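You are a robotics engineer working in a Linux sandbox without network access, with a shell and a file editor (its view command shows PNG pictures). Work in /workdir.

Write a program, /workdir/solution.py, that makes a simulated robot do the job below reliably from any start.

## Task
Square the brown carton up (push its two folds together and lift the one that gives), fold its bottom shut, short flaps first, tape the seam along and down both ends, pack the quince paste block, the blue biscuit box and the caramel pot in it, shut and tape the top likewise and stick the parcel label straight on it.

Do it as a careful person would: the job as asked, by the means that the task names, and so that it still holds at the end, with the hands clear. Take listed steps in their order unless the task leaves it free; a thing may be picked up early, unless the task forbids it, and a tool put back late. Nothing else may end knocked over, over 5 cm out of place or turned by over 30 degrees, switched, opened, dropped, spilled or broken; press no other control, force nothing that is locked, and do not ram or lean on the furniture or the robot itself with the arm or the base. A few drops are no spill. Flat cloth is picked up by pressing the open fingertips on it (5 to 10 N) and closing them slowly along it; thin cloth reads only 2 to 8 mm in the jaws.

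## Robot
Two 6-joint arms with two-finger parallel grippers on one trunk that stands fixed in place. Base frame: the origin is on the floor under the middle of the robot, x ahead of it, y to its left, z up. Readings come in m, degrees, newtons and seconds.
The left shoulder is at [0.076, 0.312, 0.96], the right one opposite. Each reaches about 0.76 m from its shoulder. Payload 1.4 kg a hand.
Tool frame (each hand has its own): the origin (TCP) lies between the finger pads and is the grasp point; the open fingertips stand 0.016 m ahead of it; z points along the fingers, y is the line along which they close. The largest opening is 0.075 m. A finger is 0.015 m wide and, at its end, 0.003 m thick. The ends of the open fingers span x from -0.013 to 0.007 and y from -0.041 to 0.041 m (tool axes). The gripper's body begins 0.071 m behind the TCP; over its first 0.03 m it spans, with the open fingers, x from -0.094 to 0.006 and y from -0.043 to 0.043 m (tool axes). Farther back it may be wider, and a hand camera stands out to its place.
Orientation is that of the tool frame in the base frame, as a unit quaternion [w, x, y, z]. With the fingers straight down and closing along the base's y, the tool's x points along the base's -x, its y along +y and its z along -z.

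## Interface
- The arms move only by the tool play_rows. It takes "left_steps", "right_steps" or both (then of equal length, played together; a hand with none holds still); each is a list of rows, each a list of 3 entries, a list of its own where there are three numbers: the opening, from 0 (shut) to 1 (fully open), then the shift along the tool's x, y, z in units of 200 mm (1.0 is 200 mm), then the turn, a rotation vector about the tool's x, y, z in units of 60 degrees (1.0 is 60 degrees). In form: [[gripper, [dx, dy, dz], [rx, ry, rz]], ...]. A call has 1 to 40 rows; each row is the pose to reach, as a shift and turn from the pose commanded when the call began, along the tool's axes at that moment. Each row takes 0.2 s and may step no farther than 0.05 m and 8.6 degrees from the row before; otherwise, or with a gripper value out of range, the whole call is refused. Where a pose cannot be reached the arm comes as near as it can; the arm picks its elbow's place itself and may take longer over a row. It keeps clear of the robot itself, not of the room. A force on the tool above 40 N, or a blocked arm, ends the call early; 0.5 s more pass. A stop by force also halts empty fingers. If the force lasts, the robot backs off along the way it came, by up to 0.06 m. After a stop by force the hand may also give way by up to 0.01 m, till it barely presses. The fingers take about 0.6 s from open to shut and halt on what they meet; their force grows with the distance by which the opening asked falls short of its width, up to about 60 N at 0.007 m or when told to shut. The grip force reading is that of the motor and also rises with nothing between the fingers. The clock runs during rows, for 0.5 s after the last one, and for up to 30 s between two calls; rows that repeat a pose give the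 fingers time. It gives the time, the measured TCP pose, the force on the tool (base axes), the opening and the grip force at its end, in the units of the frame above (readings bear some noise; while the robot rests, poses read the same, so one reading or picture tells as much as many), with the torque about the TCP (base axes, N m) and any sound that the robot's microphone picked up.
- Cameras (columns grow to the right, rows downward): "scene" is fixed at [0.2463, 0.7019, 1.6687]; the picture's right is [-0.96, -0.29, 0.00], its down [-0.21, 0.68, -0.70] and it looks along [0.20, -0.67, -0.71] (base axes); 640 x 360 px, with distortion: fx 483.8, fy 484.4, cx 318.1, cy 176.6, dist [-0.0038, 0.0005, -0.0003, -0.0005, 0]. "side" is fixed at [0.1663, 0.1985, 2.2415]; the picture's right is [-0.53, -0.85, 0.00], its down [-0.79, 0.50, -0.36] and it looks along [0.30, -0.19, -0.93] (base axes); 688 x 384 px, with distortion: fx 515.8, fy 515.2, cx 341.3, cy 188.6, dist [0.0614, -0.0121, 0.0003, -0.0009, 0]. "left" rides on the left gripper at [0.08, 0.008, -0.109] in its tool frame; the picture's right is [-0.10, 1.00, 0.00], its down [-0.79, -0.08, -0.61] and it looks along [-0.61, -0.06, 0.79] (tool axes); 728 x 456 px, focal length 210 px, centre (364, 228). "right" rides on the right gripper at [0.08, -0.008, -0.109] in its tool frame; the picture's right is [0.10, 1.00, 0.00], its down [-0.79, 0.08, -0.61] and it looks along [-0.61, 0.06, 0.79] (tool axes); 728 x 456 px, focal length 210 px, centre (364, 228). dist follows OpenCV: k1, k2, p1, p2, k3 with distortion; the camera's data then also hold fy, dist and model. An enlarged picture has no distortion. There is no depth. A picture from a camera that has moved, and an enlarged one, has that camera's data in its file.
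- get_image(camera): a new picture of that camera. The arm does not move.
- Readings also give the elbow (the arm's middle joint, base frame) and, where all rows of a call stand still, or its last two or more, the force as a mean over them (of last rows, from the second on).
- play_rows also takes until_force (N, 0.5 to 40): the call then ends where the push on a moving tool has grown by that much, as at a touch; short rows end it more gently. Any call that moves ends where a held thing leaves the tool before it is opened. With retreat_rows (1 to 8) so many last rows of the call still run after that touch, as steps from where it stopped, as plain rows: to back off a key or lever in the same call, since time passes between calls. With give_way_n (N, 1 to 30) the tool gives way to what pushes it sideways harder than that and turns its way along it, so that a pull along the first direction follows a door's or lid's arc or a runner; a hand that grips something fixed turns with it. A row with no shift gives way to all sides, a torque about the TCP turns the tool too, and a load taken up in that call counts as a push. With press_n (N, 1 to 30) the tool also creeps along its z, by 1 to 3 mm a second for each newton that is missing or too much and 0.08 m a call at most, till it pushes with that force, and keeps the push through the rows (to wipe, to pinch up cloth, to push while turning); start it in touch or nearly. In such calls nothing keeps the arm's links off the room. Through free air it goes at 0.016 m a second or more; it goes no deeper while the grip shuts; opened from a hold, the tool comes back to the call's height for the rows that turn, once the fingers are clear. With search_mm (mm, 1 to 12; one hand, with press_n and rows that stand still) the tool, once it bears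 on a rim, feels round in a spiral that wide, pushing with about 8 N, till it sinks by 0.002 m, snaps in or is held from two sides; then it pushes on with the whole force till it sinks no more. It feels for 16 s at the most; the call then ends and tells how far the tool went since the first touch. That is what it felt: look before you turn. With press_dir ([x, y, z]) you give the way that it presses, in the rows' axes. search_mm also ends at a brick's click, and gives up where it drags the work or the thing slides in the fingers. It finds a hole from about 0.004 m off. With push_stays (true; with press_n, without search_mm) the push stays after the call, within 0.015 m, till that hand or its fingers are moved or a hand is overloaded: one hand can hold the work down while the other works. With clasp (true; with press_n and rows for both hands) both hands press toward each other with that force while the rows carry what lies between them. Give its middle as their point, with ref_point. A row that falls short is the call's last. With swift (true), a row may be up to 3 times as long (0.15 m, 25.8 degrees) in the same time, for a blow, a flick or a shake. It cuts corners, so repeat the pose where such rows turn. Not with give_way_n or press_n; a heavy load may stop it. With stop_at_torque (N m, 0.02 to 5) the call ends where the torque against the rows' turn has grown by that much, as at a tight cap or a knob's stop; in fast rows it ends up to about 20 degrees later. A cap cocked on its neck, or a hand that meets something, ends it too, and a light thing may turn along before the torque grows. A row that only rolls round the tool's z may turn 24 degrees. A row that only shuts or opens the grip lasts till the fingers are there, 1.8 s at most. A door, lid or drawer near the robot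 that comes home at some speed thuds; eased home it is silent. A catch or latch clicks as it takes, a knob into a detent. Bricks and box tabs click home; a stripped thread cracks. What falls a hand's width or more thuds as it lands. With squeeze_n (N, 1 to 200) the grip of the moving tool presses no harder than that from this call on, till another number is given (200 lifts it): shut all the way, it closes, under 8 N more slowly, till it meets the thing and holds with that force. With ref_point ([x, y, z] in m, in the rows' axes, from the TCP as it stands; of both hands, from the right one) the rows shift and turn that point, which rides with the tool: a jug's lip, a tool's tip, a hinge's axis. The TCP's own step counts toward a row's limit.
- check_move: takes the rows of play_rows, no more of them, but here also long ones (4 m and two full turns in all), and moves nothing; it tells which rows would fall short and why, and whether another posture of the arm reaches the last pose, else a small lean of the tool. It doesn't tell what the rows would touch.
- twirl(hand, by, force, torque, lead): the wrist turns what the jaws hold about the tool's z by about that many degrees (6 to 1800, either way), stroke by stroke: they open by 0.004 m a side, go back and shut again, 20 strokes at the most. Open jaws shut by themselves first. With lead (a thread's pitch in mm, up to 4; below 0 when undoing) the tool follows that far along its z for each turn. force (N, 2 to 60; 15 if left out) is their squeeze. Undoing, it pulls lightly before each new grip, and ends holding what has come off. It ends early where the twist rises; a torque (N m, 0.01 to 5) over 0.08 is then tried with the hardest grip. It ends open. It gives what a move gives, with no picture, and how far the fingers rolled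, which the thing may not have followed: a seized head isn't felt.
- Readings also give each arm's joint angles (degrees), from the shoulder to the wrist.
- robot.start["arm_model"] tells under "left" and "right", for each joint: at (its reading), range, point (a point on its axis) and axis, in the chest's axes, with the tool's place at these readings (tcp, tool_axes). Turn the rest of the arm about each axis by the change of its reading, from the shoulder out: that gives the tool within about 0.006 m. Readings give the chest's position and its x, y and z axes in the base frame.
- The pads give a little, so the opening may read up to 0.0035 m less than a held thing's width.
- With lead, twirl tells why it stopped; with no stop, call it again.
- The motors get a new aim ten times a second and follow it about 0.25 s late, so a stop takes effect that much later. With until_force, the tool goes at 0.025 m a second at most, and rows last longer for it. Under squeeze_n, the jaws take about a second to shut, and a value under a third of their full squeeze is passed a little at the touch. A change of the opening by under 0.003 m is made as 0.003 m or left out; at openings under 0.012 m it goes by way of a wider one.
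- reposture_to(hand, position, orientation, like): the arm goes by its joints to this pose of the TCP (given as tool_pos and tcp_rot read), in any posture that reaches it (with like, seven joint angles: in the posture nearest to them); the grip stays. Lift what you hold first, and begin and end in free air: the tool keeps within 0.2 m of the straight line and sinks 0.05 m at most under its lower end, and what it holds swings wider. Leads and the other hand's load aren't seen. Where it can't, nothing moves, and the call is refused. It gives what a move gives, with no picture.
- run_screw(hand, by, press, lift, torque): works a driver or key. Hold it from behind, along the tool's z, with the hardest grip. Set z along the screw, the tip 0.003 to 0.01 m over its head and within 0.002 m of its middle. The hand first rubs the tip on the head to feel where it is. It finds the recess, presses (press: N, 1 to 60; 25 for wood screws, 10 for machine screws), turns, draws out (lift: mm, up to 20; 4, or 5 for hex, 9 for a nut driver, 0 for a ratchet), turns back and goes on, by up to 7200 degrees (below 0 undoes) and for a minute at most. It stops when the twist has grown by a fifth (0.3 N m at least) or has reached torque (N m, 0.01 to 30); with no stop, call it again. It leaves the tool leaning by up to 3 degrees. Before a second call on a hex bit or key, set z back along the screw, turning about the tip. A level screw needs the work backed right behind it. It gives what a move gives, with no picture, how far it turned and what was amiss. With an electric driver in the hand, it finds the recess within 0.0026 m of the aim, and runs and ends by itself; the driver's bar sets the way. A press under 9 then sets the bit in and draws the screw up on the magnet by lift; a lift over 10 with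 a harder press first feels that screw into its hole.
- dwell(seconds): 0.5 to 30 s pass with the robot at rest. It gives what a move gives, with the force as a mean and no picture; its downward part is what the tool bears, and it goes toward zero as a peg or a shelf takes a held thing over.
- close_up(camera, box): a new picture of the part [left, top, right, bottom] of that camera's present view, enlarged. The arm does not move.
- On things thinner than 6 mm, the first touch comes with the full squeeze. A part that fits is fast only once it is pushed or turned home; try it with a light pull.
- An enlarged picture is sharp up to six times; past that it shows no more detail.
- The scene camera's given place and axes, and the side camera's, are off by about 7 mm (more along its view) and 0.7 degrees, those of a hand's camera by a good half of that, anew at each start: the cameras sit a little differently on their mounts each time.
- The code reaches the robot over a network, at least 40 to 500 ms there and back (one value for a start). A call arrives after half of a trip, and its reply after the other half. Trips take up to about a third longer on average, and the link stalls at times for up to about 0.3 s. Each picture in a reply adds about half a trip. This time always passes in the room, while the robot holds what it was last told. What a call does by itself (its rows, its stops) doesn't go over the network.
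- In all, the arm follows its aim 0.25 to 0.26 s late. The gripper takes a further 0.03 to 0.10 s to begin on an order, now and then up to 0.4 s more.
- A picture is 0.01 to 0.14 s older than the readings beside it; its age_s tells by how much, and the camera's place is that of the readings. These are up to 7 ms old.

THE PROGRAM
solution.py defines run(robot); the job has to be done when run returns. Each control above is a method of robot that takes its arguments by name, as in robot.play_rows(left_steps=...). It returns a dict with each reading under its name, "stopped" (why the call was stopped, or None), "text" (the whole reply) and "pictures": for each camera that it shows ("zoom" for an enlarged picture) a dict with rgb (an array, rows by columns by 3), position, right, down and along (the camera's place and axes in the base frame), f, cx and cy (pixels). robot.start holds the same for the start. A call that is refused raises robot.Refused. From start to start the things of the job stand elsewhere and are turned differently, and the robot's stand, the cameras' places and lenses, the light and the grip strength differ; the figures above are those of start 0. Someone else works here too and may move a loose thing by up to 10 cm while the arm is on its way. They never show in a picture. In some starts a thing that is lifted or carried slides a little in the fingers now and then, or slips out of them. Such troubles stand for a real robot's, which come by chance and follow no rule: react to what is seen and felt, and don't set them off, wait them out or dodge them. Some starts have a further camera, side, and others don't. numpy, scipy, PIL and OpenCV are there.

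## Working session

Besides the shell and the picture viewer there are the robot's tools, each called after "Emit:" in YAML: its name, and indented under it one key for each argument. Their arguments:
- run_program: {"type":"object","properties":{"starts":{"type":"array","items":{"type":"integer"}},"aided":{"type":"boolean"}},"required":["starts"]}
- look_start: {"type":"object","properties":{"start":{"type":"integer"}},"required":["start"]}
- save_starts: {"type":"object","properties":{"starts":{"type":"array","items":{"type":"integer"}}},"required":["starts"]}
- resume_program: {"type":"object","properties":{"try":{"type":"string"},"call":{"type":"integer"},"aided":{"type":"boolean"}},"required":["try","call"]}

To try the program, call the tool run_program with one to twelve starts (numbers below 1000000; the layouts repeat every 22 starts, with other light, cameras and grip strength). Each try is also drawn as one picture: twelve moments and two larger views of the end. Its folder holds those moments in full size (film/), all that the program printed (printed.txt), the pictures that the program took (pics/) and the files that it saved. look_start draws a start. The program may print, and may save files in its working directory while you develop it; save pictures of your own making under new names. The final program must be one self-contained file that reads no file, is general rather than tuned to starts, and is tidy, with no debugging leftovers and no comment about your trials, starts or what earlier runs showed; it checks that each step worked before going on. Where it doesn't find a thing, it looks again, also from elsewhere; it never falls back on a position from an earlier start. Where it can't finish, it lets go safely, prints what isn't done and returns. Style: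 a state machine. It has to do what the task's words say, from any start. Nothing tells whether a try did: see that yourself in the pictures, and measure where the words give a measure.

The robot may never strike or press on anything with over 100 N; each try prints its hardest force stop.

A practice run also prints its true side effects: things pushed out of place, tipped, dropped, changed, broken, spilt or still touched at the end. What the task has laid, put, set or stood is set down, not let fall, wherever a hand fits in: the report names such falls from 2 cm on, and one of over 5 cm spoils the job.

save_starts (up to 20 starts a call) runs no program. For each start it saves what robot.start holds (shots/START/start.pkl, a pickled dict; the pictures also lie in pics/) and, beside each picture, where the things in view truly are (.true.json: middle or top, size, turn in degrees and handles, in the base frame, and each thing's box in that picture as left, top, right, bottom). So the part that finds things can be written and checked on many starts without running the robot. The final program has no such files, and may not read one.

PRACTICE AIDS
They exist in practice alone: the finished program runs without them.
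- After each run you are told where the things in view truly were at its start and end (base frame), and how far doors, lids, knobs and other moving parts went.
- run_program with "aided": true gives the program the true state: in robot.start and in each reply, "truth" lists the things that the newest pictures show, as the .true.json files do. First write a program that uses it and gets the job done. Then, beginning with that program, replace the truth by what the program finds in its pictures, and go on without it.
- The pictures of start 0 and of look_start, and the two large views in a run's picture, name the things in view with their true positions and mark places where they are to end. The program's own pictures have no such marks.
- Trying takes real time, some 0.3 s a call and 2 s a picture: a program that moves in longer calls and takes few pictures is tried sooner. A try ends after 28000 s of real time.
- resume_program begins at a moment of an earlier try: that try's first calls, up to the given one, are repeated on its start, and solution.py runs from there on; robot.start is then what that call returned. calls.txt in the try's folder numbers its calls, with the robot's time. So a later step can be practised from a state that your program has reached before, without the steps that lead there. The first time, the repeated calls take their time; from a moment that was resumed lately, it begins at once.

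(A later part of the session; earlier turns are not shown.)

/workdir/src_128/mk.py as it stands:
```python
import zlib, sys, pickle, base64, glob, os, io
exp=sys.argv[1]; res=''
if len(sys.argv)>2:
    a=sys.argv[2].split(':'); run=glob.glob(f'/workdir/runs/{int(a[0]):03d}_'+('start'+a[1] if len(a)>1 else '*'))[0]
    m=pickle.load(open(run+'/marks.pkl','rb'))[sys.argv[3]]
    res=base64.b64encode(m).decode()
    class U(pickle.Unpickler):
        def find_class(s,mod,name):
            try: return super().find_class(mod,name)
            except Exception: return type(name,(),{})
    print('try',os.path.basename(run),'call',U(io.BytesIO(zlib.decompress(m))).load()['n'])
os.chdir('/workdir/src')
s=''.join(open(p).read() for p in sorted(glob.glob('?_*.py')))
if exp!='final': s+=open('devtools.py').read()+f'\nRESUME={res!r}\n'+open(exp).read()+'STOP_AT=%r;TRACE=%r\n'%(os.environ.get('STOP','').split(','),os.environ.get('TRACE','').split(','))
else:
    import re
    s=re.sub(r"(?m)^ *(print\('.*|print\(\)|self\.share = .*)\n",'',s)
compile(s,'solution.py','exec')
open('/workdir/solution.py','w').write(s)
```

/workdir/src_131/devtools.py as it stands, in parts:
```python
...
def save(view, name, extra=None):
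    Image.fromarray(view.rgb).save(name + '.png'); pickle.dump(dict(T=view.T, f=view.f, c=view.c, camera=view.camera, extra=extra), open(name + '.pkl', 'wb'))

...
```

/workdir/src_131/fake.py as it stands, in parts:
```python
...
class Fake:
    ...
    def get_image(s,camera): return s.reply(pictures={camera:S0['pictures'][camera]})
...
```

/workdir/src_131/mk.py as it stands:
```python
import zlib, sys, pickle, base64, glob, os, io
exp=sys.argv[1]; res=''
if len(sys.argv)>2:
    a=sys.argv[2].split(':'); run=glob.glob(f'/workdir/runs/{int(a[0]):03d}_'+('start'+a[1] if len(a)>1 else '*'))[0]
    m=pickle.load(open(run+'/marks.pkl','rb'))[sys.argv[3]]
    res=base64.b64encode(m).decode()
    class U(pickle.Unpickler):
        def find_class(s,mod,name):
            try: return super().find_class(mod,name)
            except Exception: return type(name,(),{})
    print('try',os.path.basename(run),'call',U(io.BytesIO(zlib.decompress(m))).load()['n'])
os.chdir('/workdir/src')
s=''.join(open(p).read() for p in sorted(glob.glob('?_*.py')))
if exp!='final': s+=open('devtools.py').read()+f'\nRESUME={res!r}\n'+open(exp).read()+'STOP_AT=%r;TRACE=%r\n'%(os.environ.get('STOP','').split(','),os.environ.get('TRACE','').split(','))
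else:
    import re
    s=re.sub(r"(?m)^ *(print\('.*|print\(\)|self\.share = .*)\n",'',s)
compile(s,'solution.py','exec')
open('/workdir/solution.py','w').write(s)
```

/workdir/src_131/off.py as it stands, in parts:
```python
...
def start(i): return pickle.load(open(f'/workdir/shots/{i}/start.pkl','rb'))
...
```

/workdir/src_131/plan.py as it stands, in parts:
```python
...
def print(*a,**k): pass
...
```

```bash
cd /workdir/src; cat b_rig.py
```

```text
# ================================================================ moving the arms


class Rig:
    """Both arms, moved by the poses that the hands truly have in the base frame."""

    def __init__(self, robot):
        self.robot, self.now, self.heard = robot, {}, []
        self.note(robot.start)
        self.cameras = list(robot.start["pictures"])
        self.offset = {h: np.zeros(6) for h in HANDS}           # true joint angles less their readings
        self.shift = {h: np.zeros(3) for h in HANDS}            # true places of the arms' feet less the given ones
        self.mount = {c: np.eye(4) for c in self.cameras}       # corrections of the cameras' places
        self.sent = {h: self.read_pose(h) for h in HANDS}       # the commanded pose, as the robot has it
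        self.cmd = dict(self.sent)                              # the same, as a true pose
        self.width = {h: min(0.075, self.opening(h)) for h in HANDS}
        self.load = {h: None for h in HANDS}
        self.astray = set(HANDS)
        self.table_tones = {c: [] for c in self.cameras}

    # ---- readings

    def note(self, reply):
        self.now.update({k: v for k, v in reply.items() if k != "pictures"})
        self.heard += re.findall(r"rip|snap|thud", " ".join(re.findall(r"heard.*", reply["text"])))
        return reply

    def joints(self, hand):
        return np.delete(self.now[hand + "_joint angles"], 2)

    def opening(self, hand):
        return self.now[hand + "_opening"]

    def read_pose(self, hand):
        return pose(self.now[hand + "_tool_pos"], forward(hand, self.joints(hand))[:3, :3])

    def hand_at(self, hand, true_angles):
        points, _, T = chain(hand, true_angles)
        arm, shift = points[3] - points[1], self.shift[hand]
        return shifted(T, shift - np.interp(norm(arm), STRETCHED, FADING) * (shift @ unit(arm)) * unit(arm))

    def true_pose(self, hand, q):
        return self.hand_at(hand, q + self.offset[hand] + sag(hand, q))

    def tool(self, hand):
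        """Where the hand truly is."""
        q = self.joints(hand)
        strain = np.clip(inverse(hand, self.sent[hand]) - q, -30, 30)
        return self.true_pose(hand, q - strain * GEAR_GIVE / MOTOR_GIVE)

    # ---- from true poses to commands

    def motors(self, hand, T):
        q = inverse(hand, T, self.shift[hand])
        return q - self.offset[hand] - sag(hand, q)

    def room(self, hand, T):
        """Degrees left to the nearest joint limit."""
        q = self.motors(hand, T)
        return float(np.minimum(q - LIMITS[:, 0], LIMITS[:, 1] - q).min())

    def eased(self, hand, T, point=TIP, margin=3.0):
        """The reachable pose that has the point where T has it and is turned least from T."""
        if self.room(hand, T) >= margin:
            return T
        low, high, goal = LIMITS[:, 0] + margin, LIMITS[:, 1] - margin, apply(T, point)
        start = np.clip(self.motors(hand, T), low + 0.1, high - 0.1)
        error = self.offset[hand] + sag(hand, start)

        def misfit(q):
            S = self.hand_at(hand, q + error)
            return np.r_[3000 * (apply(S, point) - goal), 40 * (S - T)[:3, :3].ravel()]
        return self.true_pose(hand, least_squares(misfit, start, bounds=(low, high), xtol=1e-4, ftol=1e-5).x)

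    def comfort(self, hand, *poses):
        """The least room at these poses; below three degrees it falls with the turn that makes a pose reachable."""
        return min(max(self.room(hand, T), 3 - 3 * angle_between(T, self.eased(hand, T))) for T in poses)

    def order(self, hand, T, force=None, point=TIP, margin=3.0):
        """The command that makes the soft arm rest at T, bearing its load, while its point pushes with this force."""
        T = self.eased(hand, T, point, margin)
        loads = [l for l in (self.load[hand], None if force is None else (force, point)) if l is not None]
        if not loads:
            return T
        q = self.motors(hand, T)
        bend = (MOTOR_GIVE + GEAR_GIVE) * sum(levers(hand, q + self.offset[hand], p) @ f for f, p in loads)
        q = q + bend / max(1, abs(bend[1:4].sum()) / MOST_BEND)
        return self.true_pose(hand, np.clip(q, LIMITS[:, 0] + 1, LIMITS[:, 1] - 1))

    def command(self, hand, T):
        return forward(hand, self.motors(hand, self.eased(hand, T, margin=0.5)))

    # ---- moves

    def play(self, paths, widths=None, carrying=False, **options):
        """Plays a list of poses for each hand, one a row; a stop, a shortfall or the loss of what is carried is trouble."""
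        count = max(len(p) for p in paths.values())
        plan = []
        for i in range(count):
            row = {}
            for h, path in paths.items():
                T = path[min(i, len(path) - 1)]
                w = (widths or {}).get(h, self.width[h])
                row[h] = (T, self.command(h, T), w if np.isscalar(w) else w[min(i, len(w) - 1)])
            plan.append(row)
        while plan:
            plan = self.within_steps(plan)
            part = plan[:40]
            rows = {h + "_steps": [self.row(h, *row[h][1:]) for row in part] for h in part[0]}
            reply = self.note(self.robot.play_rows(**rows, **options))
            stop = reply["stopped"]
            short = [h for h in HANDS if any(k.startswith(h + " hand out of reach") for k in reply)]
            last = re.search(r"(?:stopped in|arm can:) row (\d+)", reply["text"])
            done = min(int(last.group(1)), len(part)) if last else len(part)
            idle = {h: (self.cmd[h], self.sent[h], self.width[h]) for h in HANDS if h not in part[0]}
            for h, reached in part[done - 1].items():
                self.cmd[h], self.sent[h], self.width[h] = reached
            for h in HANDS if stop else short:      # a stop takes the force off both hands, also off one that stood still
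                self.sent[h], self.cmd[h] = self.read_pose(h), self.true_pose(h, self.joints(h))
                self.astray.add(h)
            if short:
                raise Trouble(f"the {short[0]} hand can't get there")
            if stop and (carrying or "left the tool" not in stop):
                raise Trouble(stop)
            plan = [{**idle, **row} for row in plan[done - 1:]] if stop else plan[done:]

    def within_steps(self, plan):
        """Adds rows where a step would be too long."""
        at, out = {h: (self.cmd[h], self.sent[h]) for h in plan[0]}, []
        for row in plan:
            n = self.steps({h: at[h][1] for h in row}, {h: row[h][1] for h in row}, 0.049, 8.4)
            out += [{h: (blend(at[h][0], T, k / n), blend(at[h][1], S, k / n), w) for h, (T, S, w) in row.items()} for k in range(1, n)]
            out.append(row)
            at = row
        return out

    def row(self, hand, S, width):
        D = inv(self.sent[hand]) @ S
        return [float(np.clip(width / 0.075, 0, 1)), (D[:3, 3] / 0.2).tolist(), (rotvec(D[:3, :3]) / 60).tolist()]

    @staticmethod
    def steps(at, to, step, turn):
        return max(1, math.ceil(max(max(norm(to[h][:3, 3] - at[h][:3, 3]) / step, angle_between(at[h], to[h]) / turn) for h in to)))

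    def go(self, *stages, step=0.03, turn=7.0, widths=None, **options):
        """Moves in straight lines through stages, each {hand: pose}, with "width": {hand: w} to work the jaws along."""
        hands = [h for h in HANDS if any(h in stage for stage in stages)]
        at, width = {h: self.cmd[h] for h in hands}, {h: (widths or {}).get(h, self.width[h]) for h in hands}
        paths, jaws = {h: [] for h in hands}, {h: [] for h in hands}
        for stage in stages:
            to = {h: stage.get(h, at[h]) for h in hands}
            n = self.steps(at, to, step, turn)
            for h in hands:
                w = stage.get("width", {}).get(h, width[h])
                paths[h] += [blend(at[h], to[h], k / n) for k in range(1, n + 1)]
                jaws[h] += list(np.linspace(width[h], w, n + 1)[1:])
                width[h] = w
            at = to
        self.play(paths, jaws, **options)

    def move(self, hand, *poses, width=None, **options):
        self.go(*({hand: T} for T in poses), widths=None if width is None else {hand: width}, **options)

    def swing(self, hand, targets, step=0.04, turn=7.5):
        """Rows that go by the joints from the commanded pose through the targets."""
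        path, a = [], self.motors(hand, self.cmd[hand])
        for B in targets:
            b, share = self.motors(hand, self.eased(hand, B, margin=0.5)), np.linspace(0, 1, 21)
            fine = [self.true_pose(hand, a + (b - a) * s) for s in share]
            cost = np.cumsum([0] + [max(norm(P[:3, 3] - Q[:3, 3]) / step, angle_between(P, Q) / turn) for P, Q in zip(fine, fine[1:])])
            marks = np.linspace(0, cost[-1], max(1, math.ceil(cost[-1])) + 1)[1:]
            path += [self.true_pose(hand, a + (b - a) * s) for s in np.interp(marks, cost, share)]
            a = b
        return path

    def travel(self, widths=None, carrying=False, **ways):
        """Moves the named hands through free air, by their joints, to a pose or through a list of them."""
        for h in self.astray & set(ways):
            self.sync(h)
        self.play({h: self.swing(h, w if isinstance(w, list) else [w]) for h, w in ways.items()}, widths, carrying)

    def sync(self, hand):
        """An absolute move to where the hand is meant to be, after which the commanded pose is known again."""
        q = np.clip(self.motors(hand, self.cmd[hand]), LIMITS[:, 0] + 2, LIMITS[:, 1] - 2)
        S = forward(hand, q)
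        x, y, z, w = Rotation.from_matrix(S[:3, :3]).as_quat()
        try:
            self.note(self.robot.reposture_to(hand=hand, position=S[:3, 3].tolist(), orientation=[w, x, y, z], like=np.insert(q, 2, 0).tolist()))
        except self.robot.Refused:
            return
        self.sent[hand], self.cmd[hand] = S, self.true_pose(hand, q)
        self.astray.discard(hand)

    def settle(self, point=TIP, within=0.002, **goals):
        """Adds to the command what the joints' friction has left undone."""
        for _ in range(3):
            off = {h: apply(T, point) - apply(self.tool(h), point) for h, T in goals.items()}
            stage = {h: shifted(self.cmd[h], d) for h, d in off.items() if within < norm(d) < 0.025}
            if not stage:
                break
            self.go(stage)

    def jaws(self, squeeze=None, rows=2, **widths):
        self.play({h: [self.cmd[h]] * rows for h in widths}, widths, **({"squeeze_n": squeeze} if squeeze else {}))

    def wait(self, seconds):
        self.note(self.robot.dwell(seconds=seconds))

    # ---- pictures

    def view(self, reply, camera, name):
        view = View(reply["pictures"][name], camera)
        if camera in HANDS:
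            view.joints = self.joints(camera)
            view.seat = inv(forward(camera, view.joints)) @ view.T
        view.T = (self.tool(camera) if camera in HANDS else np.eye(4)) @ self.mount[camera] @ view.seat
        if name == camera and len(self.table_tones[camera]) < 9:
            self.table_tones[camera].append(table_tone(view.rgb))
        view.colours = colours_of(view.rgb, np.median(self.table_tones[camera], axis=0))
        return view

    def look(self, camera):
        return self.view(self.note(self.robot.get_image(camera=camera)), camera, camera)

    def zoom(self, whole, point, radius):
        """An enlarged picture of the part of a view that shows a ball."""
        height, width = whole.colours.shape
        half = min(0.5, radius / norm(point - whole.T[:3, 3]) * whole.f[1] / height) * vec(width, height)
        middle = np.clip(whole.project(point), half, vec(width, height) - half)
        reply = self.robot.close_up(camera=whole.camera, box=[*(middle - half).tolist(), *(middle + half).tolist()])
        return self.view(self.note(reply), whole.camera, "zoom")
```

```bash
cd /workdir/src; STOP=turn TRACE=INSPECT python3 mk.py x8.py 134:162 tape255; sed -n 120,200p devtools.py; cat g_goods.py | head -90
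```

```text
try 134_start162 call 255
    T, sq, fl = true_carton(scene.rig.robot.fresh); F = T @ inv(FLAT_TO_TUBE)
    t = vec(F[0, 3], F[1, 3], heading(F[:3, 0]), sq)
    print(tag, 'tube', fm(scene.tube * (1000, 1000, 1, 1)), 'e', fm((scene.tube - t) * (1000, 1000, 1, 1)), 'tilt%.0f' % math.degrees(math.acos(min(1, F[2, 2]))), '' if share is None else 'a%.2f' % share)
def true_box(th, hd):
    T, sq, fl = true_carton(th)
    end = 'top' if T[2, 0] > 0 else 'bottom'; up = T[:3, 0] * np.sign(T[2, 0])
    mid = apply(T, (0, -cosd(sq) * SHORT / 2, 0)) + up * HIGH / 2
    h = hd + wrap(heading(T[:3, 1]) - hd, 180); R = rot(Z, h)
    ang = [fl.get((max(WALLS, key=lambda w: (T[:3, :3] @ wall_frame(w, sq)[2]) @ (R @ d)), end), np.nan) for d in (-Y, X, Y, -X)]
    u = T[:3, :3] @ wall_frame('left', sq)[1]; u = R.T @ u; u = u * np.sign(u[1])
    return vec(mid[0], mid[1], h, math.degrees(math.atan2(u[1], -u[0])), *ang), mid[2], math.degrees(math.acos(min(1, up[2])))
def box_err(scene, tag, share=None):
    t, z, tilt = true_box(scene.rig.robot.fresh, scene.box[2]); k = (1000, 1000, 1, 1, 1, 1, 1, 1)
    print(tag, 'box', fm(t * k), 'e', fm((scene.box - t) * k), ('z%.0f tilt%.0f' % (1000 * z, tilt)) if tilt > 1.5 else '', '' if share is None else 'a%.2f' % share)
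_views = Scene.views
def _v(self, *a, **k):
    self.rig.robot.fresh = {}
    v = _views(self, *a, **k); save_views(v, 'v%03d' % self.rig.robot.n, dict(self.rig.robot.fresh)); return v
Scene.views = _v

GUN_MIDDLE = vec(-0.1415, 0.0505, 0)
def true_roller(scene, G):
    rig = scene.rig; rig.robot.fresh = {}; rig.robot.get_image(camera='scene'); th = rig.robot.fresh
    t = th.get('red tape gun'); S0 = rig.tool('right') @ inv(G)
    if t is None: return '(?)'
    def res(x):
        S = S0 @ pose(x[:3], Rotation.from_rotvec(x[3:]).as_matrix())
        return np.r_[apply(S, GUN_MIDDLE) - t['centre'], apply(S, GUN_MIDDLE + vec(-0.0934, -0.017, 0)) - t['handles'][0],
                     0.001 * (math.degrees(math.acos(S[2, 2])) - t['tilt']), 0.001 * wrap(heading(S[:3, 0]) - t['yaw']) * math.hypot(S[0, 0], S[1, 0]), 0.02 * x[3]]
    x = least_squares(res, np.zeros(6)).x
    b, z, _ = true_box(th, scene.box[2]); S = inv(placed(b[0], b[1], z, b[2])) @ S0 @ pose(x[:3], Rotation.from_rotvec(x[3:]).as_matrix())
    return 'T' + fm([*(1000 * S[:3, 3]), math.degrees(math.atan2(-S[2, 0], S[2, 1])), heading(cross(Z, S[:3, 2])), math.degrees(math.asin(S[2, 2]))])

def true_slide(rig, name, T):
    t = truth(rig).get(TRUE_NAME[name])
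    return 'T?' if t is None else 'T' + fm(1000 * (apply(inv(T), t['centre']) - KINDS[name].size[2] / 2 * Z)) + 'tilt%.0f' % t['tilt']
_view = Rig.view
def _vw(self, reply, camera, name):
    v = _view(self, reply, camera, name)
    if isinstance(self.robot, Spy):
        with open('views.pkl', 'ab') as f: pickle.dump((self.robot.n, {k: x for k, x in v.__dict__.items() if k not in ('rgb', 'colours')}, np.median(self.table_tones[camera], axis=0), truth(self), {h: self.tool(h) for h in HANDS}), f)
    return v
Rig.view = _vw
_follow = Gun.follow
def _fl(self, *a):
    try: return _follow(self, *a)
    finally:
        try: print(' R' + fm(1000 * self.roller()) + true_roller(self.scene, self.grip))
        except Exception: print(' R?')
Gun.follow = _fl

def show_gun(rig, S):
    t = rig.robot.th.get('red tape gun'); h = apply(S, (-0.0934, -0.017, 0.029)); m = apply(S, 0.029 * Z)
    s = fm(1000 * m) + 'y%.0f r%.0f p%.0f' % (heading(S[:3, 0]), math.degrees(math.atan2(S[2, 1], S[2, 2])), -math.degrees(math.asin(S[2, 0])))
    return s if t is None else s + ' e' + fm(1000 * (m - t['centre'])) + fm(1000 * (h - t['handles'][0])) + ' tilt%.0f' % t['tilt']


# ================================================================ handling the goods

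PACKING_TILT = {QUINCE: 0, BISCUITS: 0, POT: -30}
CARRYING_TILTS = (-50, -42, -30, -15, 0, 15, 30)
GOODS_SQUEEZE = 12


def goods_grip(name, tilt):
    """The left hand's pose over a thing's place: it closes across the thing and leans along it."""
    return at_point((0, 0, KINDS[name].size[2] - 0.024), rot(Y, -tilt) @ aim(-Z, X))


def opening_for(thickness):
    return float(np.clip(thickness + 0.025, 0.057, 0.075))


def footprint(name):
    """A thing's outline as balls."""
    length, width, height = KINDS[name].size
    if name == POT:
        return vec((0, 0, height / 2, width / 2))
    return vec(*[(x, y, height / 2, 0.003) for x in np.linspace(-1, 1, 7) * length / 2 for y in np.linspace(-1, 1, 3) * width / 2])


def open_carton(W):
    """The carton with flared short flaps as obstacles."""
    return [block(W, (0, 0, -0.015), (LONG + 0.01, SHORT + 0.01, HIGH + FLAP)), block(W, (0, 0, 0.045), (LONG + 0.09, SHORT, 0.04))]


def surroundings(scene, name):
    """All that a thing and the hand on it have to keep clear of."""
    flat = [block(on_table(scene.tube), (0, 0, 0), (HIGH + 2 * FLAP, LONG + SHORT, 0.02))] if scene.box is None else None
    return scene.obstacles(name) + (flat or open_carton(scene.rim()))


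def low_room(rig, T, hand="left"):
    """An arm's room at a pose low over the table, where a tightly folded arm would meet its own foot."""
    return min(rig.room(hand, T), 169 - rig.motors(hand, T)[2])


def grasps(rig, name, place, tilts, blocks, spare=0.0):
    """The ways to take a thing, best first, as (its frame, grip); with spare, they allow for a place that is a little off."""
    ways, hand = [], hand_balls(opening_for(KINDS[name].size[1]))
    for yaw in np.arange(0, 360, 15) if name == POT else (place[2], place[2] + 180):
        for tilt in tilts:
            S, G = on_table((*place[:2], yaw)), goods_grip(name, tilt)
            room = low_room(rig, S @ G)
            if room > 2 + 5 * spare:
                gap = min(clearance(shifted(S @ G, up * Z), hand, blocks) for up in (0, 0.02, 0.05))
                if gap > 0.003 + 0.006 * spare and clearance(S @ G, hand, [TABLE_TOP]) > 0.004:
                    ways.append((min(room, 15) + 1000 * min(gap, 0.02) - abs(tilt) / 5, S, G))
    return [way[1:] for way in sorted(ways, key=lambda way: -way[0])]


def packing_spot(scene):
    """Where the carton stands, with its seam from right to left, to be packed and to have its short flaps folded."""
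    return vec(max(0.425, 0.532 - scene.support((0.45, 0))), 0.01, 90)


def opening_spot(scene):
    """Where the flat carton has room for a hand at either fold."""
    return vec(np.clip(scene.places[LABEL][0] - 0.2, 0.42, 0.47), max(-0.11, scene.places[GUN][1] + 0.335), 0, 2)


def out_of_way(scene, name, place, margin=0.0):
    balls = footprint(name)
    return (apply(on_table(place), balls[:, :3])[:, 1] - balls[:, 3]).min() > opening_spot(scene)[1] + 0.275 + margin


def ready(scene, name, place, spare=0.0):
    """Whether a thing can be taken from there as it has to be held for packing."""
    blocks = scene.obstacles(name) + open_carton(rim_frame(packing_spot(scene), False))
    return bool(grasps(scene.rig, name, place, [PACKING_TILT[name]], blocks, spare))


def far_away(scene, name):
    return norm(scene.places[name][:2] - arm_base("left")[:2]) - 0.45


def lanes(scene, but):
    """The ways along which goods that are out of reach have to be drawn near, as obstacles."""
    blocks = []
    for name in scene.goods(but):
        place, length = scene.places[name], far_away(scene, name)
        if length > 0 and not grasps(scene.rig, name, place, CARRYING_TILTS, []):
            way = heading(vec(*place[:2], 0) - arm_base("left"))
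            blocks.append(block(on_table((*place[:2], way)), (-length / 2, 0, 0), (length + 0.06, 0.1, 0.1)))
    return blocks
```

Emit:
resume_program:
  try: "133_start162"
  call: 271
  aided: true

```text
start 162: the program ran to its end; ended at 642 s after 97 calls; force stops 0; side effects: none; picture: runs/135_start162/film.png
truly, at the start (base frame, m): brown carton middle [0.541, -0.153, 0.742], turned -90.0 degrees; quince paste block middle [0.768, 0.151, 0.758], turned 88.0 degrees; brown carton inside top [0.496, -0.153, 0.813], turned -90.0 degrees; blue biscuit box middle [0.496, 0.056, 0.761], turned -56.0 degrees; caramel pot middle [0.485, 0.167, 0.764], turned -101.0 degrees; parcel label middle [0.756, -0.034, 0.815], turned -100.0 degrees; brown carton left bottom flap middle [0.458, -0.118, 0.748], turned to 0.0 degrees (shut 90.0, open 0.0); brown carton front bottom flap middle [0.454, -0.153, 0.742], turned to 0.0 degrees (shut 90.0, open 0.0); brown carton back bottom flap middle [0.455, -0.293, 0.751], turned to 0.0 degrees (shut 90.0, open 0.0); brown carton left wall middle [0.541, -0.118, 0.748], turned to 2.0 degrees (shut 90.0, open 0.0); brown carton back wall middle [0.541, -0.293, 0.751], turned to 178.0 degrees (shut 90.0, open 0.0); brown carton left top flap middle [0.623, -0.117, 0.748], turned to 0.0 degrees (shut 90.0, open 0.0); brown carton front top flap middle [0.627, -0.152, 0.742], turned to 0.0 degrees (shut 90.0, open 0.0)
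truly, at the end (base frame, m): brown carton middle [0.496, -0.074, 0.861], turned 171.0 degrees; quince paste block middle [0.509, 0.246, 0.758], turned -180.0 degrees; brown carton inside top [0.486, -0.145, 0.906], turned 171.0 degrees; blue biscuit box middle [0.59, 0.338, 0.761], turned -60.0 degrees; caramel pot middle [0.433, 0.337, 0.764], turned 4.0 degrees; parcel label middle [0.756, -0.034, 0.815], turned -100.0 degrees; brown carton back bottom flap middle [0.48, -0.18, 0.912], turned to 90.3 degrees (shut 90.0, open 0.0); brown carton right bottom flap middle [0.415, -0.134, 0.908], turned to 90.0 degrees (shut 90.0, open 0.0); brown carton back wall middle [0.475, -0.216, 0.861], turned to 90.1 degrees (shut 90.0, open 0.0); brown carton right wall middle [0.38, -0.129, 0.861], turned to 89.9 degrees (shut 90.0, open 0.0); brown carton front bottom flap middle [0.491, -0.109, 0.912], turned to 90.3 degrees (shut 90.0, open 0.0); brown carton left bottom flap middle [0.556, -0.155, 0.908], turned to 90.0 degrees (shut 90.0, open 0.0); brown carton back top flap middle [0.475, -0.216, 0.775], turned to 0.4 degrees (shut 90.0, open 0.0); brown carton right top flap middle [0.38, -0.129, 0.779], turned to -0.0 degrees (shut 90.0, open 0.0); brown carton left wall middle [0.591, -0.161, 0.861], turned to 89.9 degrees (shut 90.0, open 0.0)
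truly, parts that move: brown carton left bottom flap turns from 90 (shut) to 0 (open) degrees: 0 at the start, -0.1 to 117.6 on the way, 90 at the end; brown carton front bottom flap turns from 90 (shut) to 0 (open) degrees: 0 at the start, -1.3 to 90.4 on the way, 90.3 at the end; brown carton back bottom flap turns from 90 (shut) to 0 (open) degrees: 0 at the start, -11.6 to 90.4 on the way, 90.3 at the end; brown carton left wall turns from 90 (shut) to 0 (open) degrees: 2 at the start, 2 to 135 on the way, 89.9 at the end; brown carton back wall turns from 90 (shut) to 0 (open) degrees: 178 at the start, 45 to 178 on the way, 90.1 at the end; brown carton left top flap turns from 90 (shut) to 0 (open) degrees: 0 at the start, 0 to 5.4 on the way, 1.3 at the end; brown carton front top flap turns from 90 (shut) to 0 (open) degrees: 0 at the start, -1.3 to 4.5 on the way, 1.4 at the end; brown carton back top flap turns from 90 (shut) to 0 (open) degrees: 0 at the start, -3.1 to 2.4 on the way, 0.4 at the end
smooth run 2 2
```

```bash
cd /workdir/runs/135_start162; cat log.txt | cut -c1-2500; cd ../133_start162;  sed -n 330,420p calls.txt | tr '\n' ';'; cat pics/342_right.json; sed -n 90,200p /workdir/src/g_goods.py
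```

```text
   box (443,-272,-26,90,49,87,50,87) e (3,-6,0,-0,2,-1,1,-1)  a0.88
   (wide search 1)
MARK tape266 t468
 slid (3.3,0.1,6.9) 9 -22.2 a6 [[69.  9.]] R(477,-80,99)T(475,-78,105,-125,-96,77)
 slid (1.9,0.3,6.8) 9 -27.3 a7 [[64.  9.]] R(122,-145,31)T(120,-148,35,49,1,-2)
   confirm (-2,4,-0) 0.86 (-2,4,-0) 0.85
   hold (-54,3,9)
 slid (2.0,1.3,8.2) 9 -24.0 a7 [[70.  1.]] box (-3,-0,1) [[81. 22.]] R(141,-2,-37)T(142,-2,-29,79,-1,-1)
 130,-44(131,-2,-43)0 120,-44(120,1,-46)1 120,-44(118,0,-44)1 120,-30(118,0,-28)2 120,-14(117,0,-14)3 120,-12(119,0,-14)3 124,22(124,-1,27)3 124,22(124,-1,22)3 97,22(99,1,20)3 95,14(91,-7,9)4 80,14(90,-6,9)4 60,14(78,-2,10)5 45,14(51,1,9)6 slid (2.7,-0.2,7.0) 9 -24.3 a7 [[72.  3.]] box (0,1,-0) [[34.  6.]] R(50,1,9)T(50,1,14,77,1,1)
 20,14(7,1,9)7 -10,14(-15,1,10)8 -40,14(-44,1,9)10 -70,14(-74,1,8)12 -89,14(-89,0,9)13 -100,20(-105,3,13)13 slid (2.7,0.2,7.4) 7 -25.5 a7 [[63.  8.]] box (-1,-2,-1) [[21.  0.]] R(-105,6,13)T(-108,3,18,43,1,-1)
 -129,18(-126,2,19)13 -126,-32(-126,1,-30)13 -120,-32(-117,-3,-29)13 -120,-32(-116,-2,-31)13 -120,-32(-116,-1,-33)14 -120,-32(-116,-1,-33)14 -120,-16(-115,-1,-19)15 -120,-35(-115,2,-26)16 -120,-35(-116,3,-33)16 -120,-50(-115,3,-50)17   [327 play_rows] heard: snap
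 -120,-50(-118,0,-57)0
   taped (1.0,1.0,1.0,1.0,1.0,1.0,1.0,1.0,1.0,1.0,1.0,1.0)
   box (438,-274,-25,90,90,90,90,90) e (2,-6,0,0,-0,0,-5,0)  a0.89
MARK shove339 t621
   confirm (-2,2,1) 0.70 (-2,2,1) 0.69
   box (486,-145,-9,90,90,90,90,90) e (2,-4,-0,-0,0,2,-8,0)  a0.94
MARK turn352 t642
330 584.4 s play_rows;331 587.0 s play_rows;332 587.1 s get_image;333 589.0 s play_rows;334 591.5 s play_rows;335 593.5 s play_rows;336 594.5 s play_rows;337 595.5 s play_rows;338 596.5 s play_rows;339 597.6 s play_rows;340 599.2 s dwell;341 600.0 s reposture_to;342 601.0 s play_rows;343 605.6 s play_rows;344 607.8 s play_rows;345 610.4 s play_rows;346 612.4 s play_rows;347 614.9 s play_rows;348 615.0 s get_image;349 618.2 s play_rows;350 619.1 s reposture_to;351 620.4 s play_rows;352 622.6 s play_rows;353 625.8 s play_rows;354 626.6 s play_rows;355 626.7 s close_up;356 626.9 s get_image;357 627.0 s get_image;358 630.7 s play_rows;359 630.8 s get_image;360 632.1 s play_rows;361 633.1 s play_rows;362 633.2 s get_image;363 634.7 s play_rows;364 635.7 s play_rows;365 636.9 s play_rows;366 640.6 s play_rows;367 640.6 s get_image;368 644.8 s play_rows;369 644.9 s get_image;370 649.2 s play_rows;371 649.3 s close_up;372 649.5 s get_image;373 651.0 s play_rows;374 651.9 s play_rows;375 652.7 s play_rows;376 653.5 s play_rows;377 661.1 s play_rows;378 664.3 s play_rows;379 664.4 s get_image;380 665.7 s play_rows;381 667.5 s play_rows;382 668.5 s play_rows;383 669.8 s play_rows;384 671.0 s play_rows;385 672.8 s play_rows;386 674.0 s play_rows;387 675.4 s play_rows;388 676.8 s play_rows;389 678.9 s play_rows;390 679.8 s play_rows;391 681.6 s play_rows;392 682.8 s play_rows;393 683.9 s play_rows;394 687.1 s play_rows;395 688.1 s play_rows;396 689.1 s play_rows;397 690.1 s play_rows;398 695.6 s play_rows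;399 700.3 s play_rows;400 700.4 s get_image;401 704.1 s play_rows;402 706.7 s play_rows;403 709.1 s play_rows;404 711.5 s play_rows;405 713.3 s play_rows;406 716.0 s play_rows;407 716.2 s get_image;408 717.9 s play_rows;409 720.4 s play_rows;410 722.5 s play_rows;411 723.7 s play_rows;412 724.7 s play_rows;413 725.7 s play_rows;414 726.7 s play_rows;415 728.4 s dwell;416 729.2 s reposture_to;417 730.2 s play_rows;418 734.9 s play_rows;419 737.1 s play_rows;420 739.8 s play_rows;{"position": [0.5247, -0.345, 1.2003], "right": [0.9007, -0.3589, 0.245], "down": [-0.2996, -0.9212, -0.2481], "along": [0.3147, 0.15, -0.9373], "f": 209.6, "cx": 364.0, "cy": 228.0, "age_s": 0.045}    return blocks


def free_spots(scene, name, G):
    """Where a thing held with this grip can be set down beside the work area, best first."""
    blocks, here = surroundings(scene, name), scene.places[name]
    taken = blocks + lanes(scene, name)
    roomy = scene.support((0.5, 0.33)) > 0.03
    outward = -1 if name == POT and roomy else 1
    spots = [vec(x, y, yaw) for x in np.arange(0.28, 0.73, 0.01) for y in np.arange(0.2, 0.46, 0.015) if scene.support((x, y)) > 0.028
             for yaw in range(-90, 270, 30)]
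    for spot in sorted(spots, key=lambda s: 2 * abs(s[1] - 0.33) - outward * s[0] + 0.1 * norm(s[:2] - here[:2]) + 0.08 * abs(sind(s[2]))):
        S = on_table(spot)
        if (out_of_way(scene, name, spot, 0.008) and clearance(S, footprint(name), taken) > (0.028 if roomy else 0.016)
                and low_room(scene.rig, S @ G) > 4 and clearance(S @ G, OPEN_HAND, blocks) > 0.008):
            yield spot


def hover(scene, hand, name, choose, width):
    """Brings the open hand over a thing, following it if it has moved; returns the thing's frame and the grip."""
    rig, seen_from_afar = scene.rig, False
    for _ in range(4):
        way = choose(scene.places[name])
        if way is None:
            raise Trouble(f"the {name} can't be taken where it is")
        S, G = way
        rig.travel({hand: width}, **{hand: [rig.eased(hand, shifted(S @ G, up * Z)) for up in (0.16, 0.11)]})
        for low in (False, True):
            before = scene.places[name]
            if low:
                above = rig.eased(hand, shifted(S @ G, 0.045 * Z))
                rig.move(hand, above)
                rig.settle(**{hand: above})
            found = scene.see(name, [rig.look(hand)]) or seen_from_afar
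            moved = scene.places[name] - before
            if not found or norm(moved[:2]) > 0.015 or name != POT and abs(wrap(moved[2], 180)) > 10:
                rig.move(hand, rig.eased(hand, shifted(S @ G, 0.15 * Z)))
                if not found:
                    scene.seek(name)
                    seen_from_afar = near(scene.places[name], before, 0.012, 10)
                break
            S = on_table((*scene.places[name][:2], heading(S[:3, 0]) + (0 if name == POT else wrap(moved[2], 180))))
        else:
            return S, G
    raise Trouble(f"the {name} doesn't stay in its place")


def take(scene, hand, name, choose, thickness, squeeze):
    rig = scene.rig
    S, G = hover(scene, hand, name, choose, opening_for(thickness))
    rig.move(hand, *[rig.eased(hand, shifted(S @ G, up * Z)) for up in (0.04, 0.025)], S @ G, step=0.015)
    rig.settle(within=0.003, **{hand: S @ G})
    rig.jaws(squeeze, **{hand: 0})
    if not 0.76 * thickness < rig.opening(hand) < thickness + 0.005:
        raise Trouble(f"the {name} is not in the jaws")
    return S, G


def take_goods(scene, name, choose):
    S, G = take(scene, "left", name, choose, KINDS[name].size[1], GOODS_SQUEEZE)

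    def put_back():
        scene.rig.travel(carrying=True, left=scene.rig.eased("left", shifted(S @ G, 0.2 * Z)))
        set_down(scene, name, S, G, 0.06)
    scene.put_back["left"] = put_back
    return S, G


def present_grip(rig, name, G):
    """The grip as the hand's camera shows it, since a thing may slide in the jaws."""
    kind, T = KINDS[name], rig.tool("left") @ inv(G)
    if rig.opening("left") < kind.size[1] / 2:
        raise Trouble(f"the {name} has slipped out")
    slid, plain = best_shift(rig.look("left"), [part[0][0] for part in kind.at(np.eye(4))], T, (np.arange(-0.026, 0.027, 0.0013), (-0.001, 0, 0.001), np.arange(-0.015, 0.007, 0.003)))
    print('   grip', name[0], fm(1000 * slid), '%.2f' % plain, true_slide(rig, name, T))
    return pose(-slid * (1, 0, 1)) @ G if plain > 0.4 else G


def lower(scene, name, E, G, lift):
    """Lowers a thing from so high over the place E till it stands; returns the hand's pose."""
    rig = scene.rig
    P = E @ present_grip(rig, name, G)
    rig.move("left", *[rig.eased("left", shifted(P, up * Z)) for up in (lift, 0.015)], step=0.015, carrying=True)
    rig.settle(left=shifted(P, 0.015 * Z))
    rig.move("left", shifted(rig.cmd["left"], -0.018 * Z), step=0.01)
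    scene.put_back["left"] = None
    scene.places[name] = vec(*E[:2, 3], heading(E[:3, 0]))
    return P


def set_down(scene, name, E, G, lift):
    rig, P = scene.rig, lower(scene, name, E, G, lift)
    rig.jaws(left=0.075)
    rig.move("left", *[rig.eased("left", shifted(P, up * Z)) for up in (0.04, 0.12)])
    if not scene.see(name, [rig.look("left")]):
        scene.seek(name)


def carrying_way(scene, name, S, E, G):
    """A thing's frames from S to E and how high to lift it: low, round the other things, or else over them."""
    rig, blocks, shift = scene.rig, surroundings(scene, name), (E - S)[:3, 3]
    roll = rig.motors("left", E @ G)[5] - rig.motors("left", S @ G)[5]
    turn = roll + wrap(heading(E[:3, 0]) - heading(S[:3, 0]) - roll)
    ways = [[shifted(S, s * shift + bow * sind(180 * s) * toward(heading(shift) + 90)) @ placed(0, 0, 0, s * turn) for s in np.linspace(0, 1, 13)]
            for bow in sorted(np.linspace(-0.18, 0.18, 13), key=abs)]
    for way in ways:
        if all(scene.support(T[:2, 3]) > 0.02 and clearance(T, footprint(name), blocks) > 0.014
               and clearance(shifted(T @ G, 0.015 * Z), OPEN_HAND, blocks) > 0.005 and low_room(rig, T @ G) > 0 for T in way[1:]):
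            return way, 0.02
    return ways[0], 0.07
```

```bash
cd /workdir/runs; ls 135_start162/pics | grep png | tr '\n' ' '; python3 -c "
from PIL import Image, ImageDraw
import glob
names=['133_start162/pics/%s.png'%n for n in '331_right 333_right 342_right 364_right 371_right'.split()]
r=sorted(glob.glob('135_start162/pics/*_right.png')); print(r)
"
```

```text
312_right.png 313_scene.png 314_left.png 318_zoom.png 319_left.png 320_right.png 321_zoom.png 322_left.png 323_right.png 326_right.png 328_right.png 335_right.png 336_scene.png 338_right.png 339_scene.png 341_zoom.png 342_left.png 348_right.png 349_scene.png 366_right.png 367_scene.png 374_right.png 375_scene.png 395_right.png 397_zoom.png 398_left.png 399_right.png 401_zoom.png 402_left.png 403_right.png 410_zoom.png 411_left.png 412_right.png ['135_start162/pics/312_right.png', '135_start162/pics/320_right.png', '135_start162/pics/323_right.png', '135_start162/pics/326_right.png', '135_start162/pics/328_right.png', '135_start162/pics/335_right.png', '135_start162/pics/338_right.png', '135_start162/pics/348_right.png', '135_start162/pics/366_right.png', '135_start162/pics/374_right.png', '135_start162/pics/395_right.png', '135_start162/pics/399_right.png', '135_start162/pics/403_right.png', '135_start162/pics/412_right.png']
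```

```bash
cd /workdir/runs; python3 -c "
from PIL import Image, ImageDraw
a=['133_start162/pics/%s_right.png'%n for n in '327 331 342 364 371'.split()]+['135_start162/pics/%s_right.png'%n for n in '328 335 348 366 374'.split()]
W,H=380,420
m=Image.new('RGB',(W*5,H*2))
for i,n in enumerate(a):
    im=Image.open(n).convert('RGB').crop((240,60,520,370)).resize((W,H),Image.LANCZOS); ImageDraw.Draw(im).text((3,3),n,fill='yellow'); m.paste(im,(i%5*W,i//5*H))
m.save('/tmp/m2.png')"
```

```text
(no output)
```

View /tmp/m2.png

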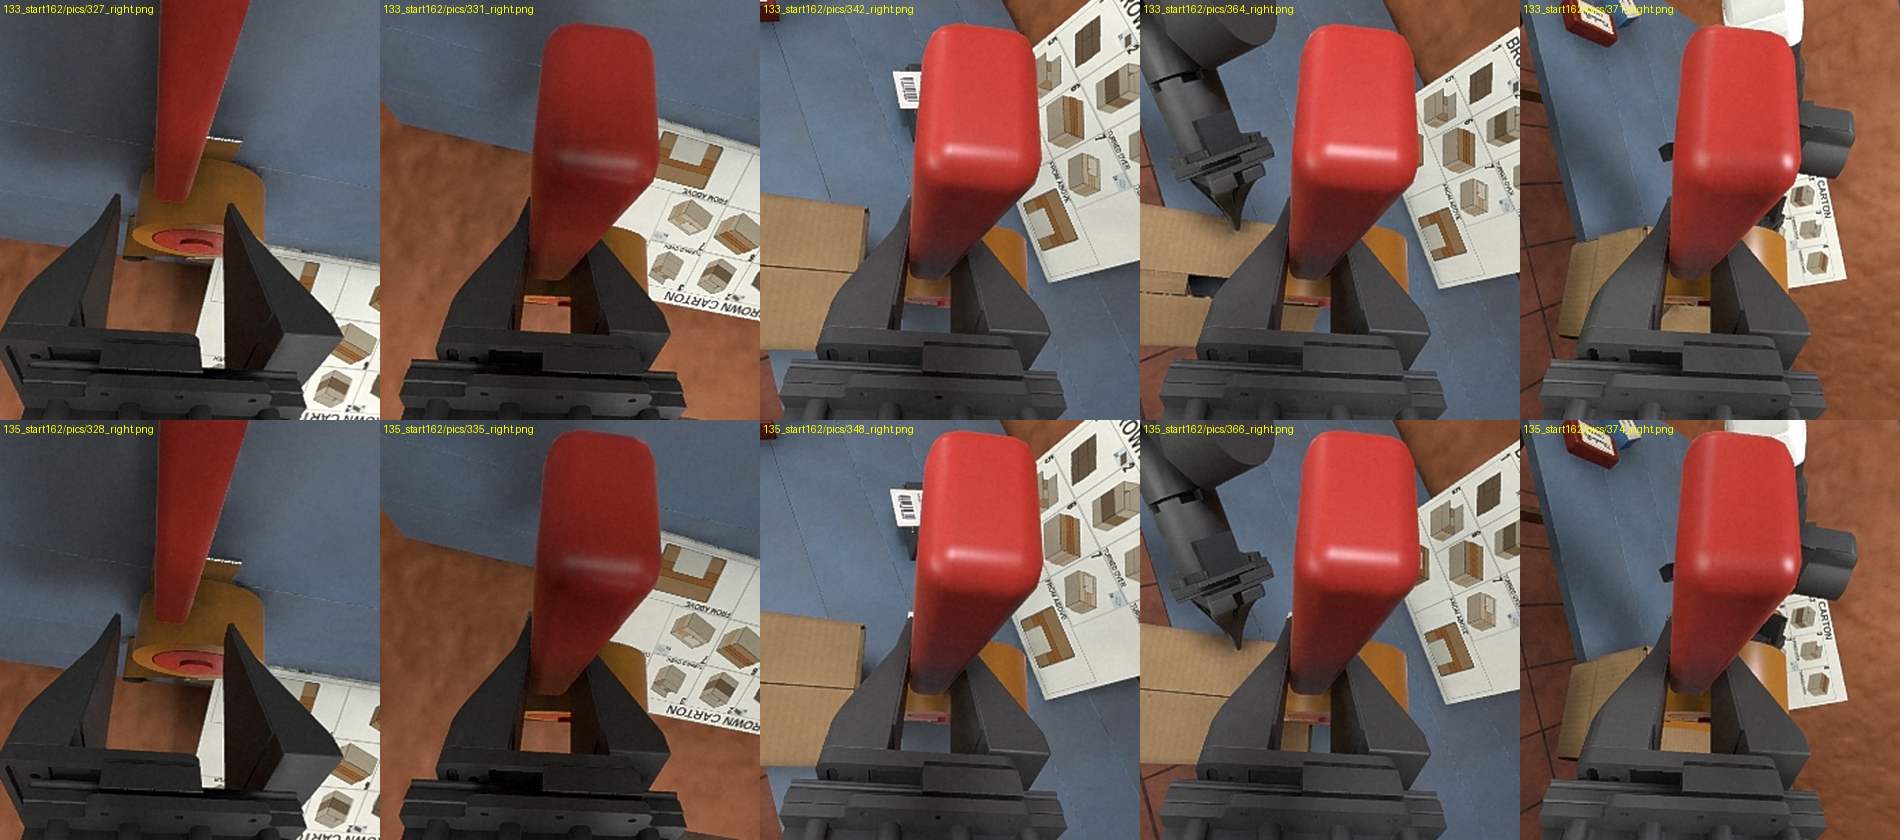

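```bash
cat > /workdir/solution.py <<'E'
def run(robot):
    print(' | '.join(l for l in robot.start['text'].split('\n') if not l.startswith(('chest','left_','right_j','right_e','right_m'))))
    for c in ('scene','side'):
        robot.get_image(camera=c)
E
```

```text
(no output)
```

Emit:
resume_program:
  try: "133_start162"
  call: 314

```text
start 162: the program ran to its end; ended at 550 s after 2 calls; force stops 0; side effects: gal carton front bottom is still touched; gal gun is still touched; picture: runs/136_start162/film.png
truly, at the start (base frame, m): brown carton middle [0.541, -0.153, 0.742], turned -90.0 degrees; quince paste block middle [0.768, 0.151, 0.758], turned 88.0 degrees; brown carton inside top [0.496, -0.153, 0.813], turned -90.0 degrees; blue biscuit box middle [0.496, 0.056, 0.761], turned -56.0 degrees; caramel pot middle [0.485, 0.167, 0.764], turned -101.0 degrees; parcel label middle [0.756, -0.034, 0.815], turned -100.0 degrees; brown carton left bottom flap middle [0.458, -0.118, 0.748], turned to 0.0 degrees (shut 90.0, open 0.0); brown carton front bottom flap middle [0.454, -0.153, 0.742], turned to 0.0 degrees (shut 90.0, open 0.0); brown carton back bottom flap middle [0.455, -0.293, 0.751], turned to 0.0 degrees (shut 90.0, open 0.0); brown carton left wall middle [0.541, -0.118, 0.748], turned to 2.0 degrees (shut 90.0, open 0.0); brown carton back wall middle [0.541, -0.293, 0.751], turned to 178.0 degrees (shut 90.0, open 0.0); brown carton left top flap middle [0.623, -0.117, 0.748], turned to 0.0 degrees (shut 90.0, open 0.0); brown carton front top flap middle [0.627, -0.152, 0.742], turned to 0.0 degrees (shut 90.0, open 0.0)
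truly, at the end (base frame, m): brown carton middle [0.471, -0.208, 0.861], turned 155.0 degrees; quince paste block middle [0.509, 0.246, 0.758], turned -180.0 degrees; brown carton inside top [0.44, -0.273, 0.906], turned 155.0 degrees; blue biscuit box middle [0.59, 0.338, 0.761], turned -60.0 degrees; caramel pot middle [0.433, 0.337, 0.764], turned 4.0 degrees; parcel label middle [0.756, -0.034, 0.815], turned -100.0 degrees; brown carton right bottom flap middle [0.376, -0.242, 0.908], turned to 90.0 degrees (shut 90.0, open 0.0); brown carton front bottom flap middle [0.456, -0.24, 0.912], turned to 90.3 degrees (shut 90.0, open 0.0); brown carton back bottom flap middle [0.421, -0.312, 0.934], turned to 53.1 degrees (shut 90.0, open 0.0); red tape gun middle [0.564, -0.336, 1.095], turned -18.0 degrees; brown carton right wall middle [0.343, -0.227, 0.861], turned to 89.9 degrees (shut 90.0, open 0.0); brown carton back wall middle [0.409, -0.338, 0.861], turned to 90.1 degrees (shut 90.0, open 0.0); brown carton left bottom flap middle [0.504, -0.303, 0.908], turned to 90.0 degrees (shut 90.0, open 0.0); brown carton right top flap middle [0.344, -0.227, 0.779], turned to -0.0 degrees (shut 90.0, open 0.0); brown carton front top flap middle [0.47, -0.209, 0.775], turned to 2.0 degrees (shut 90.0, open 0.0)
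truly, parts that move: brown carton left bottom flap turns from 90 (shut) to 0 (open) degrees: 0 at the start, 0 to 90 on the way, 90 at the end; brown carton front bottom flap turns from 90 (shut) to 0 (open) degrees: 0 at the start, 0 to 90.3 on the way, 90.3 at the end; brown carton back bottom flap turns from 90 (shut) to 0 (open) degrees: 0 at the start, 0 to 90.3 on the way, 53.1 at the end; brown carton left wall turns from 90 (shut) to 0 (open) degrees: 2 at the start, 2 to 89.9 on the way, 89.9 at the end; brown carton back wall turns from 90 (shut) to 0 (open) degrees: 178 at the start, 90.1 to 178 on the way, 90.1 at the end; brown carton left top flap turns from 90 (shut) to 0 (open) degrees: 0 at the start, 0 to 0 on the way, 0 at the end; brown carton front top flap turns from 90 (shut) to 0 (open) degrees: 0 at the start, 0 to 2 on the way, 2 at the end; brown carton right bottom flap turns from 90 (shut) to 0 (open) degrees: 86.7 at the start, 86.7 to 90 on the way, 90 at the end
t: 550.1 | right_tool_pos: [0.5437, -0.313, 1.139] | right_tcp_rot: [-0.163, 0.724, 0.513, 0.431] | right_wrist_force: [-2.1, 1.7, -5.4] | right_opening: 0.0218 | right_gripper_force: 51.9 | right joints allow a turn about the tool's z of: [20.0, -20.0]
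```

```bash
cd /workdir/runs; ls 136_start162/pics 136_start162/film; python3 -c "
from PIL import Image, ImageDraw
import glob
a=sorted(glob.glob('136_start162/pics/*.png'))
m=Image.new('RGB',(1800,1000))
x=0
for n in a[-2:]:
    im=Image.open(n).convert('RGB'); print(n,im.size); im=im.resize((900,500),Image.LANCZOS); m.paste(im,(x,0)); x+=900
for i,n in enumerate(['133_start162/pics/342_right.png','133_start162/pics/421_right.png','133_start162/pics/517_right.png','135_start162/pics/348_right.png']):
    m.paste(Image.open(n).convert('RGB').crop((60,140,285,390)).resize((450,500),Image.LANCZOS),(450*i,500))
m.save('/tmp/m2.png')"
```

```text
136_start162/film:
00_465s.png
01_465s.png
02_490s.png
03_490s.png
04_518s.png
05_518s.png
06_545s.png
07_545s.png
08_550s.png
09_550s.png
10_550s.png
11_550s.png

136_start162/pics:
361_scene.json
361_scene.png
362_side.json
362_side.png
136_start162/pics/361_scene.png (640, 360)
136_start162/pics/362_side.png (688, 384)
```

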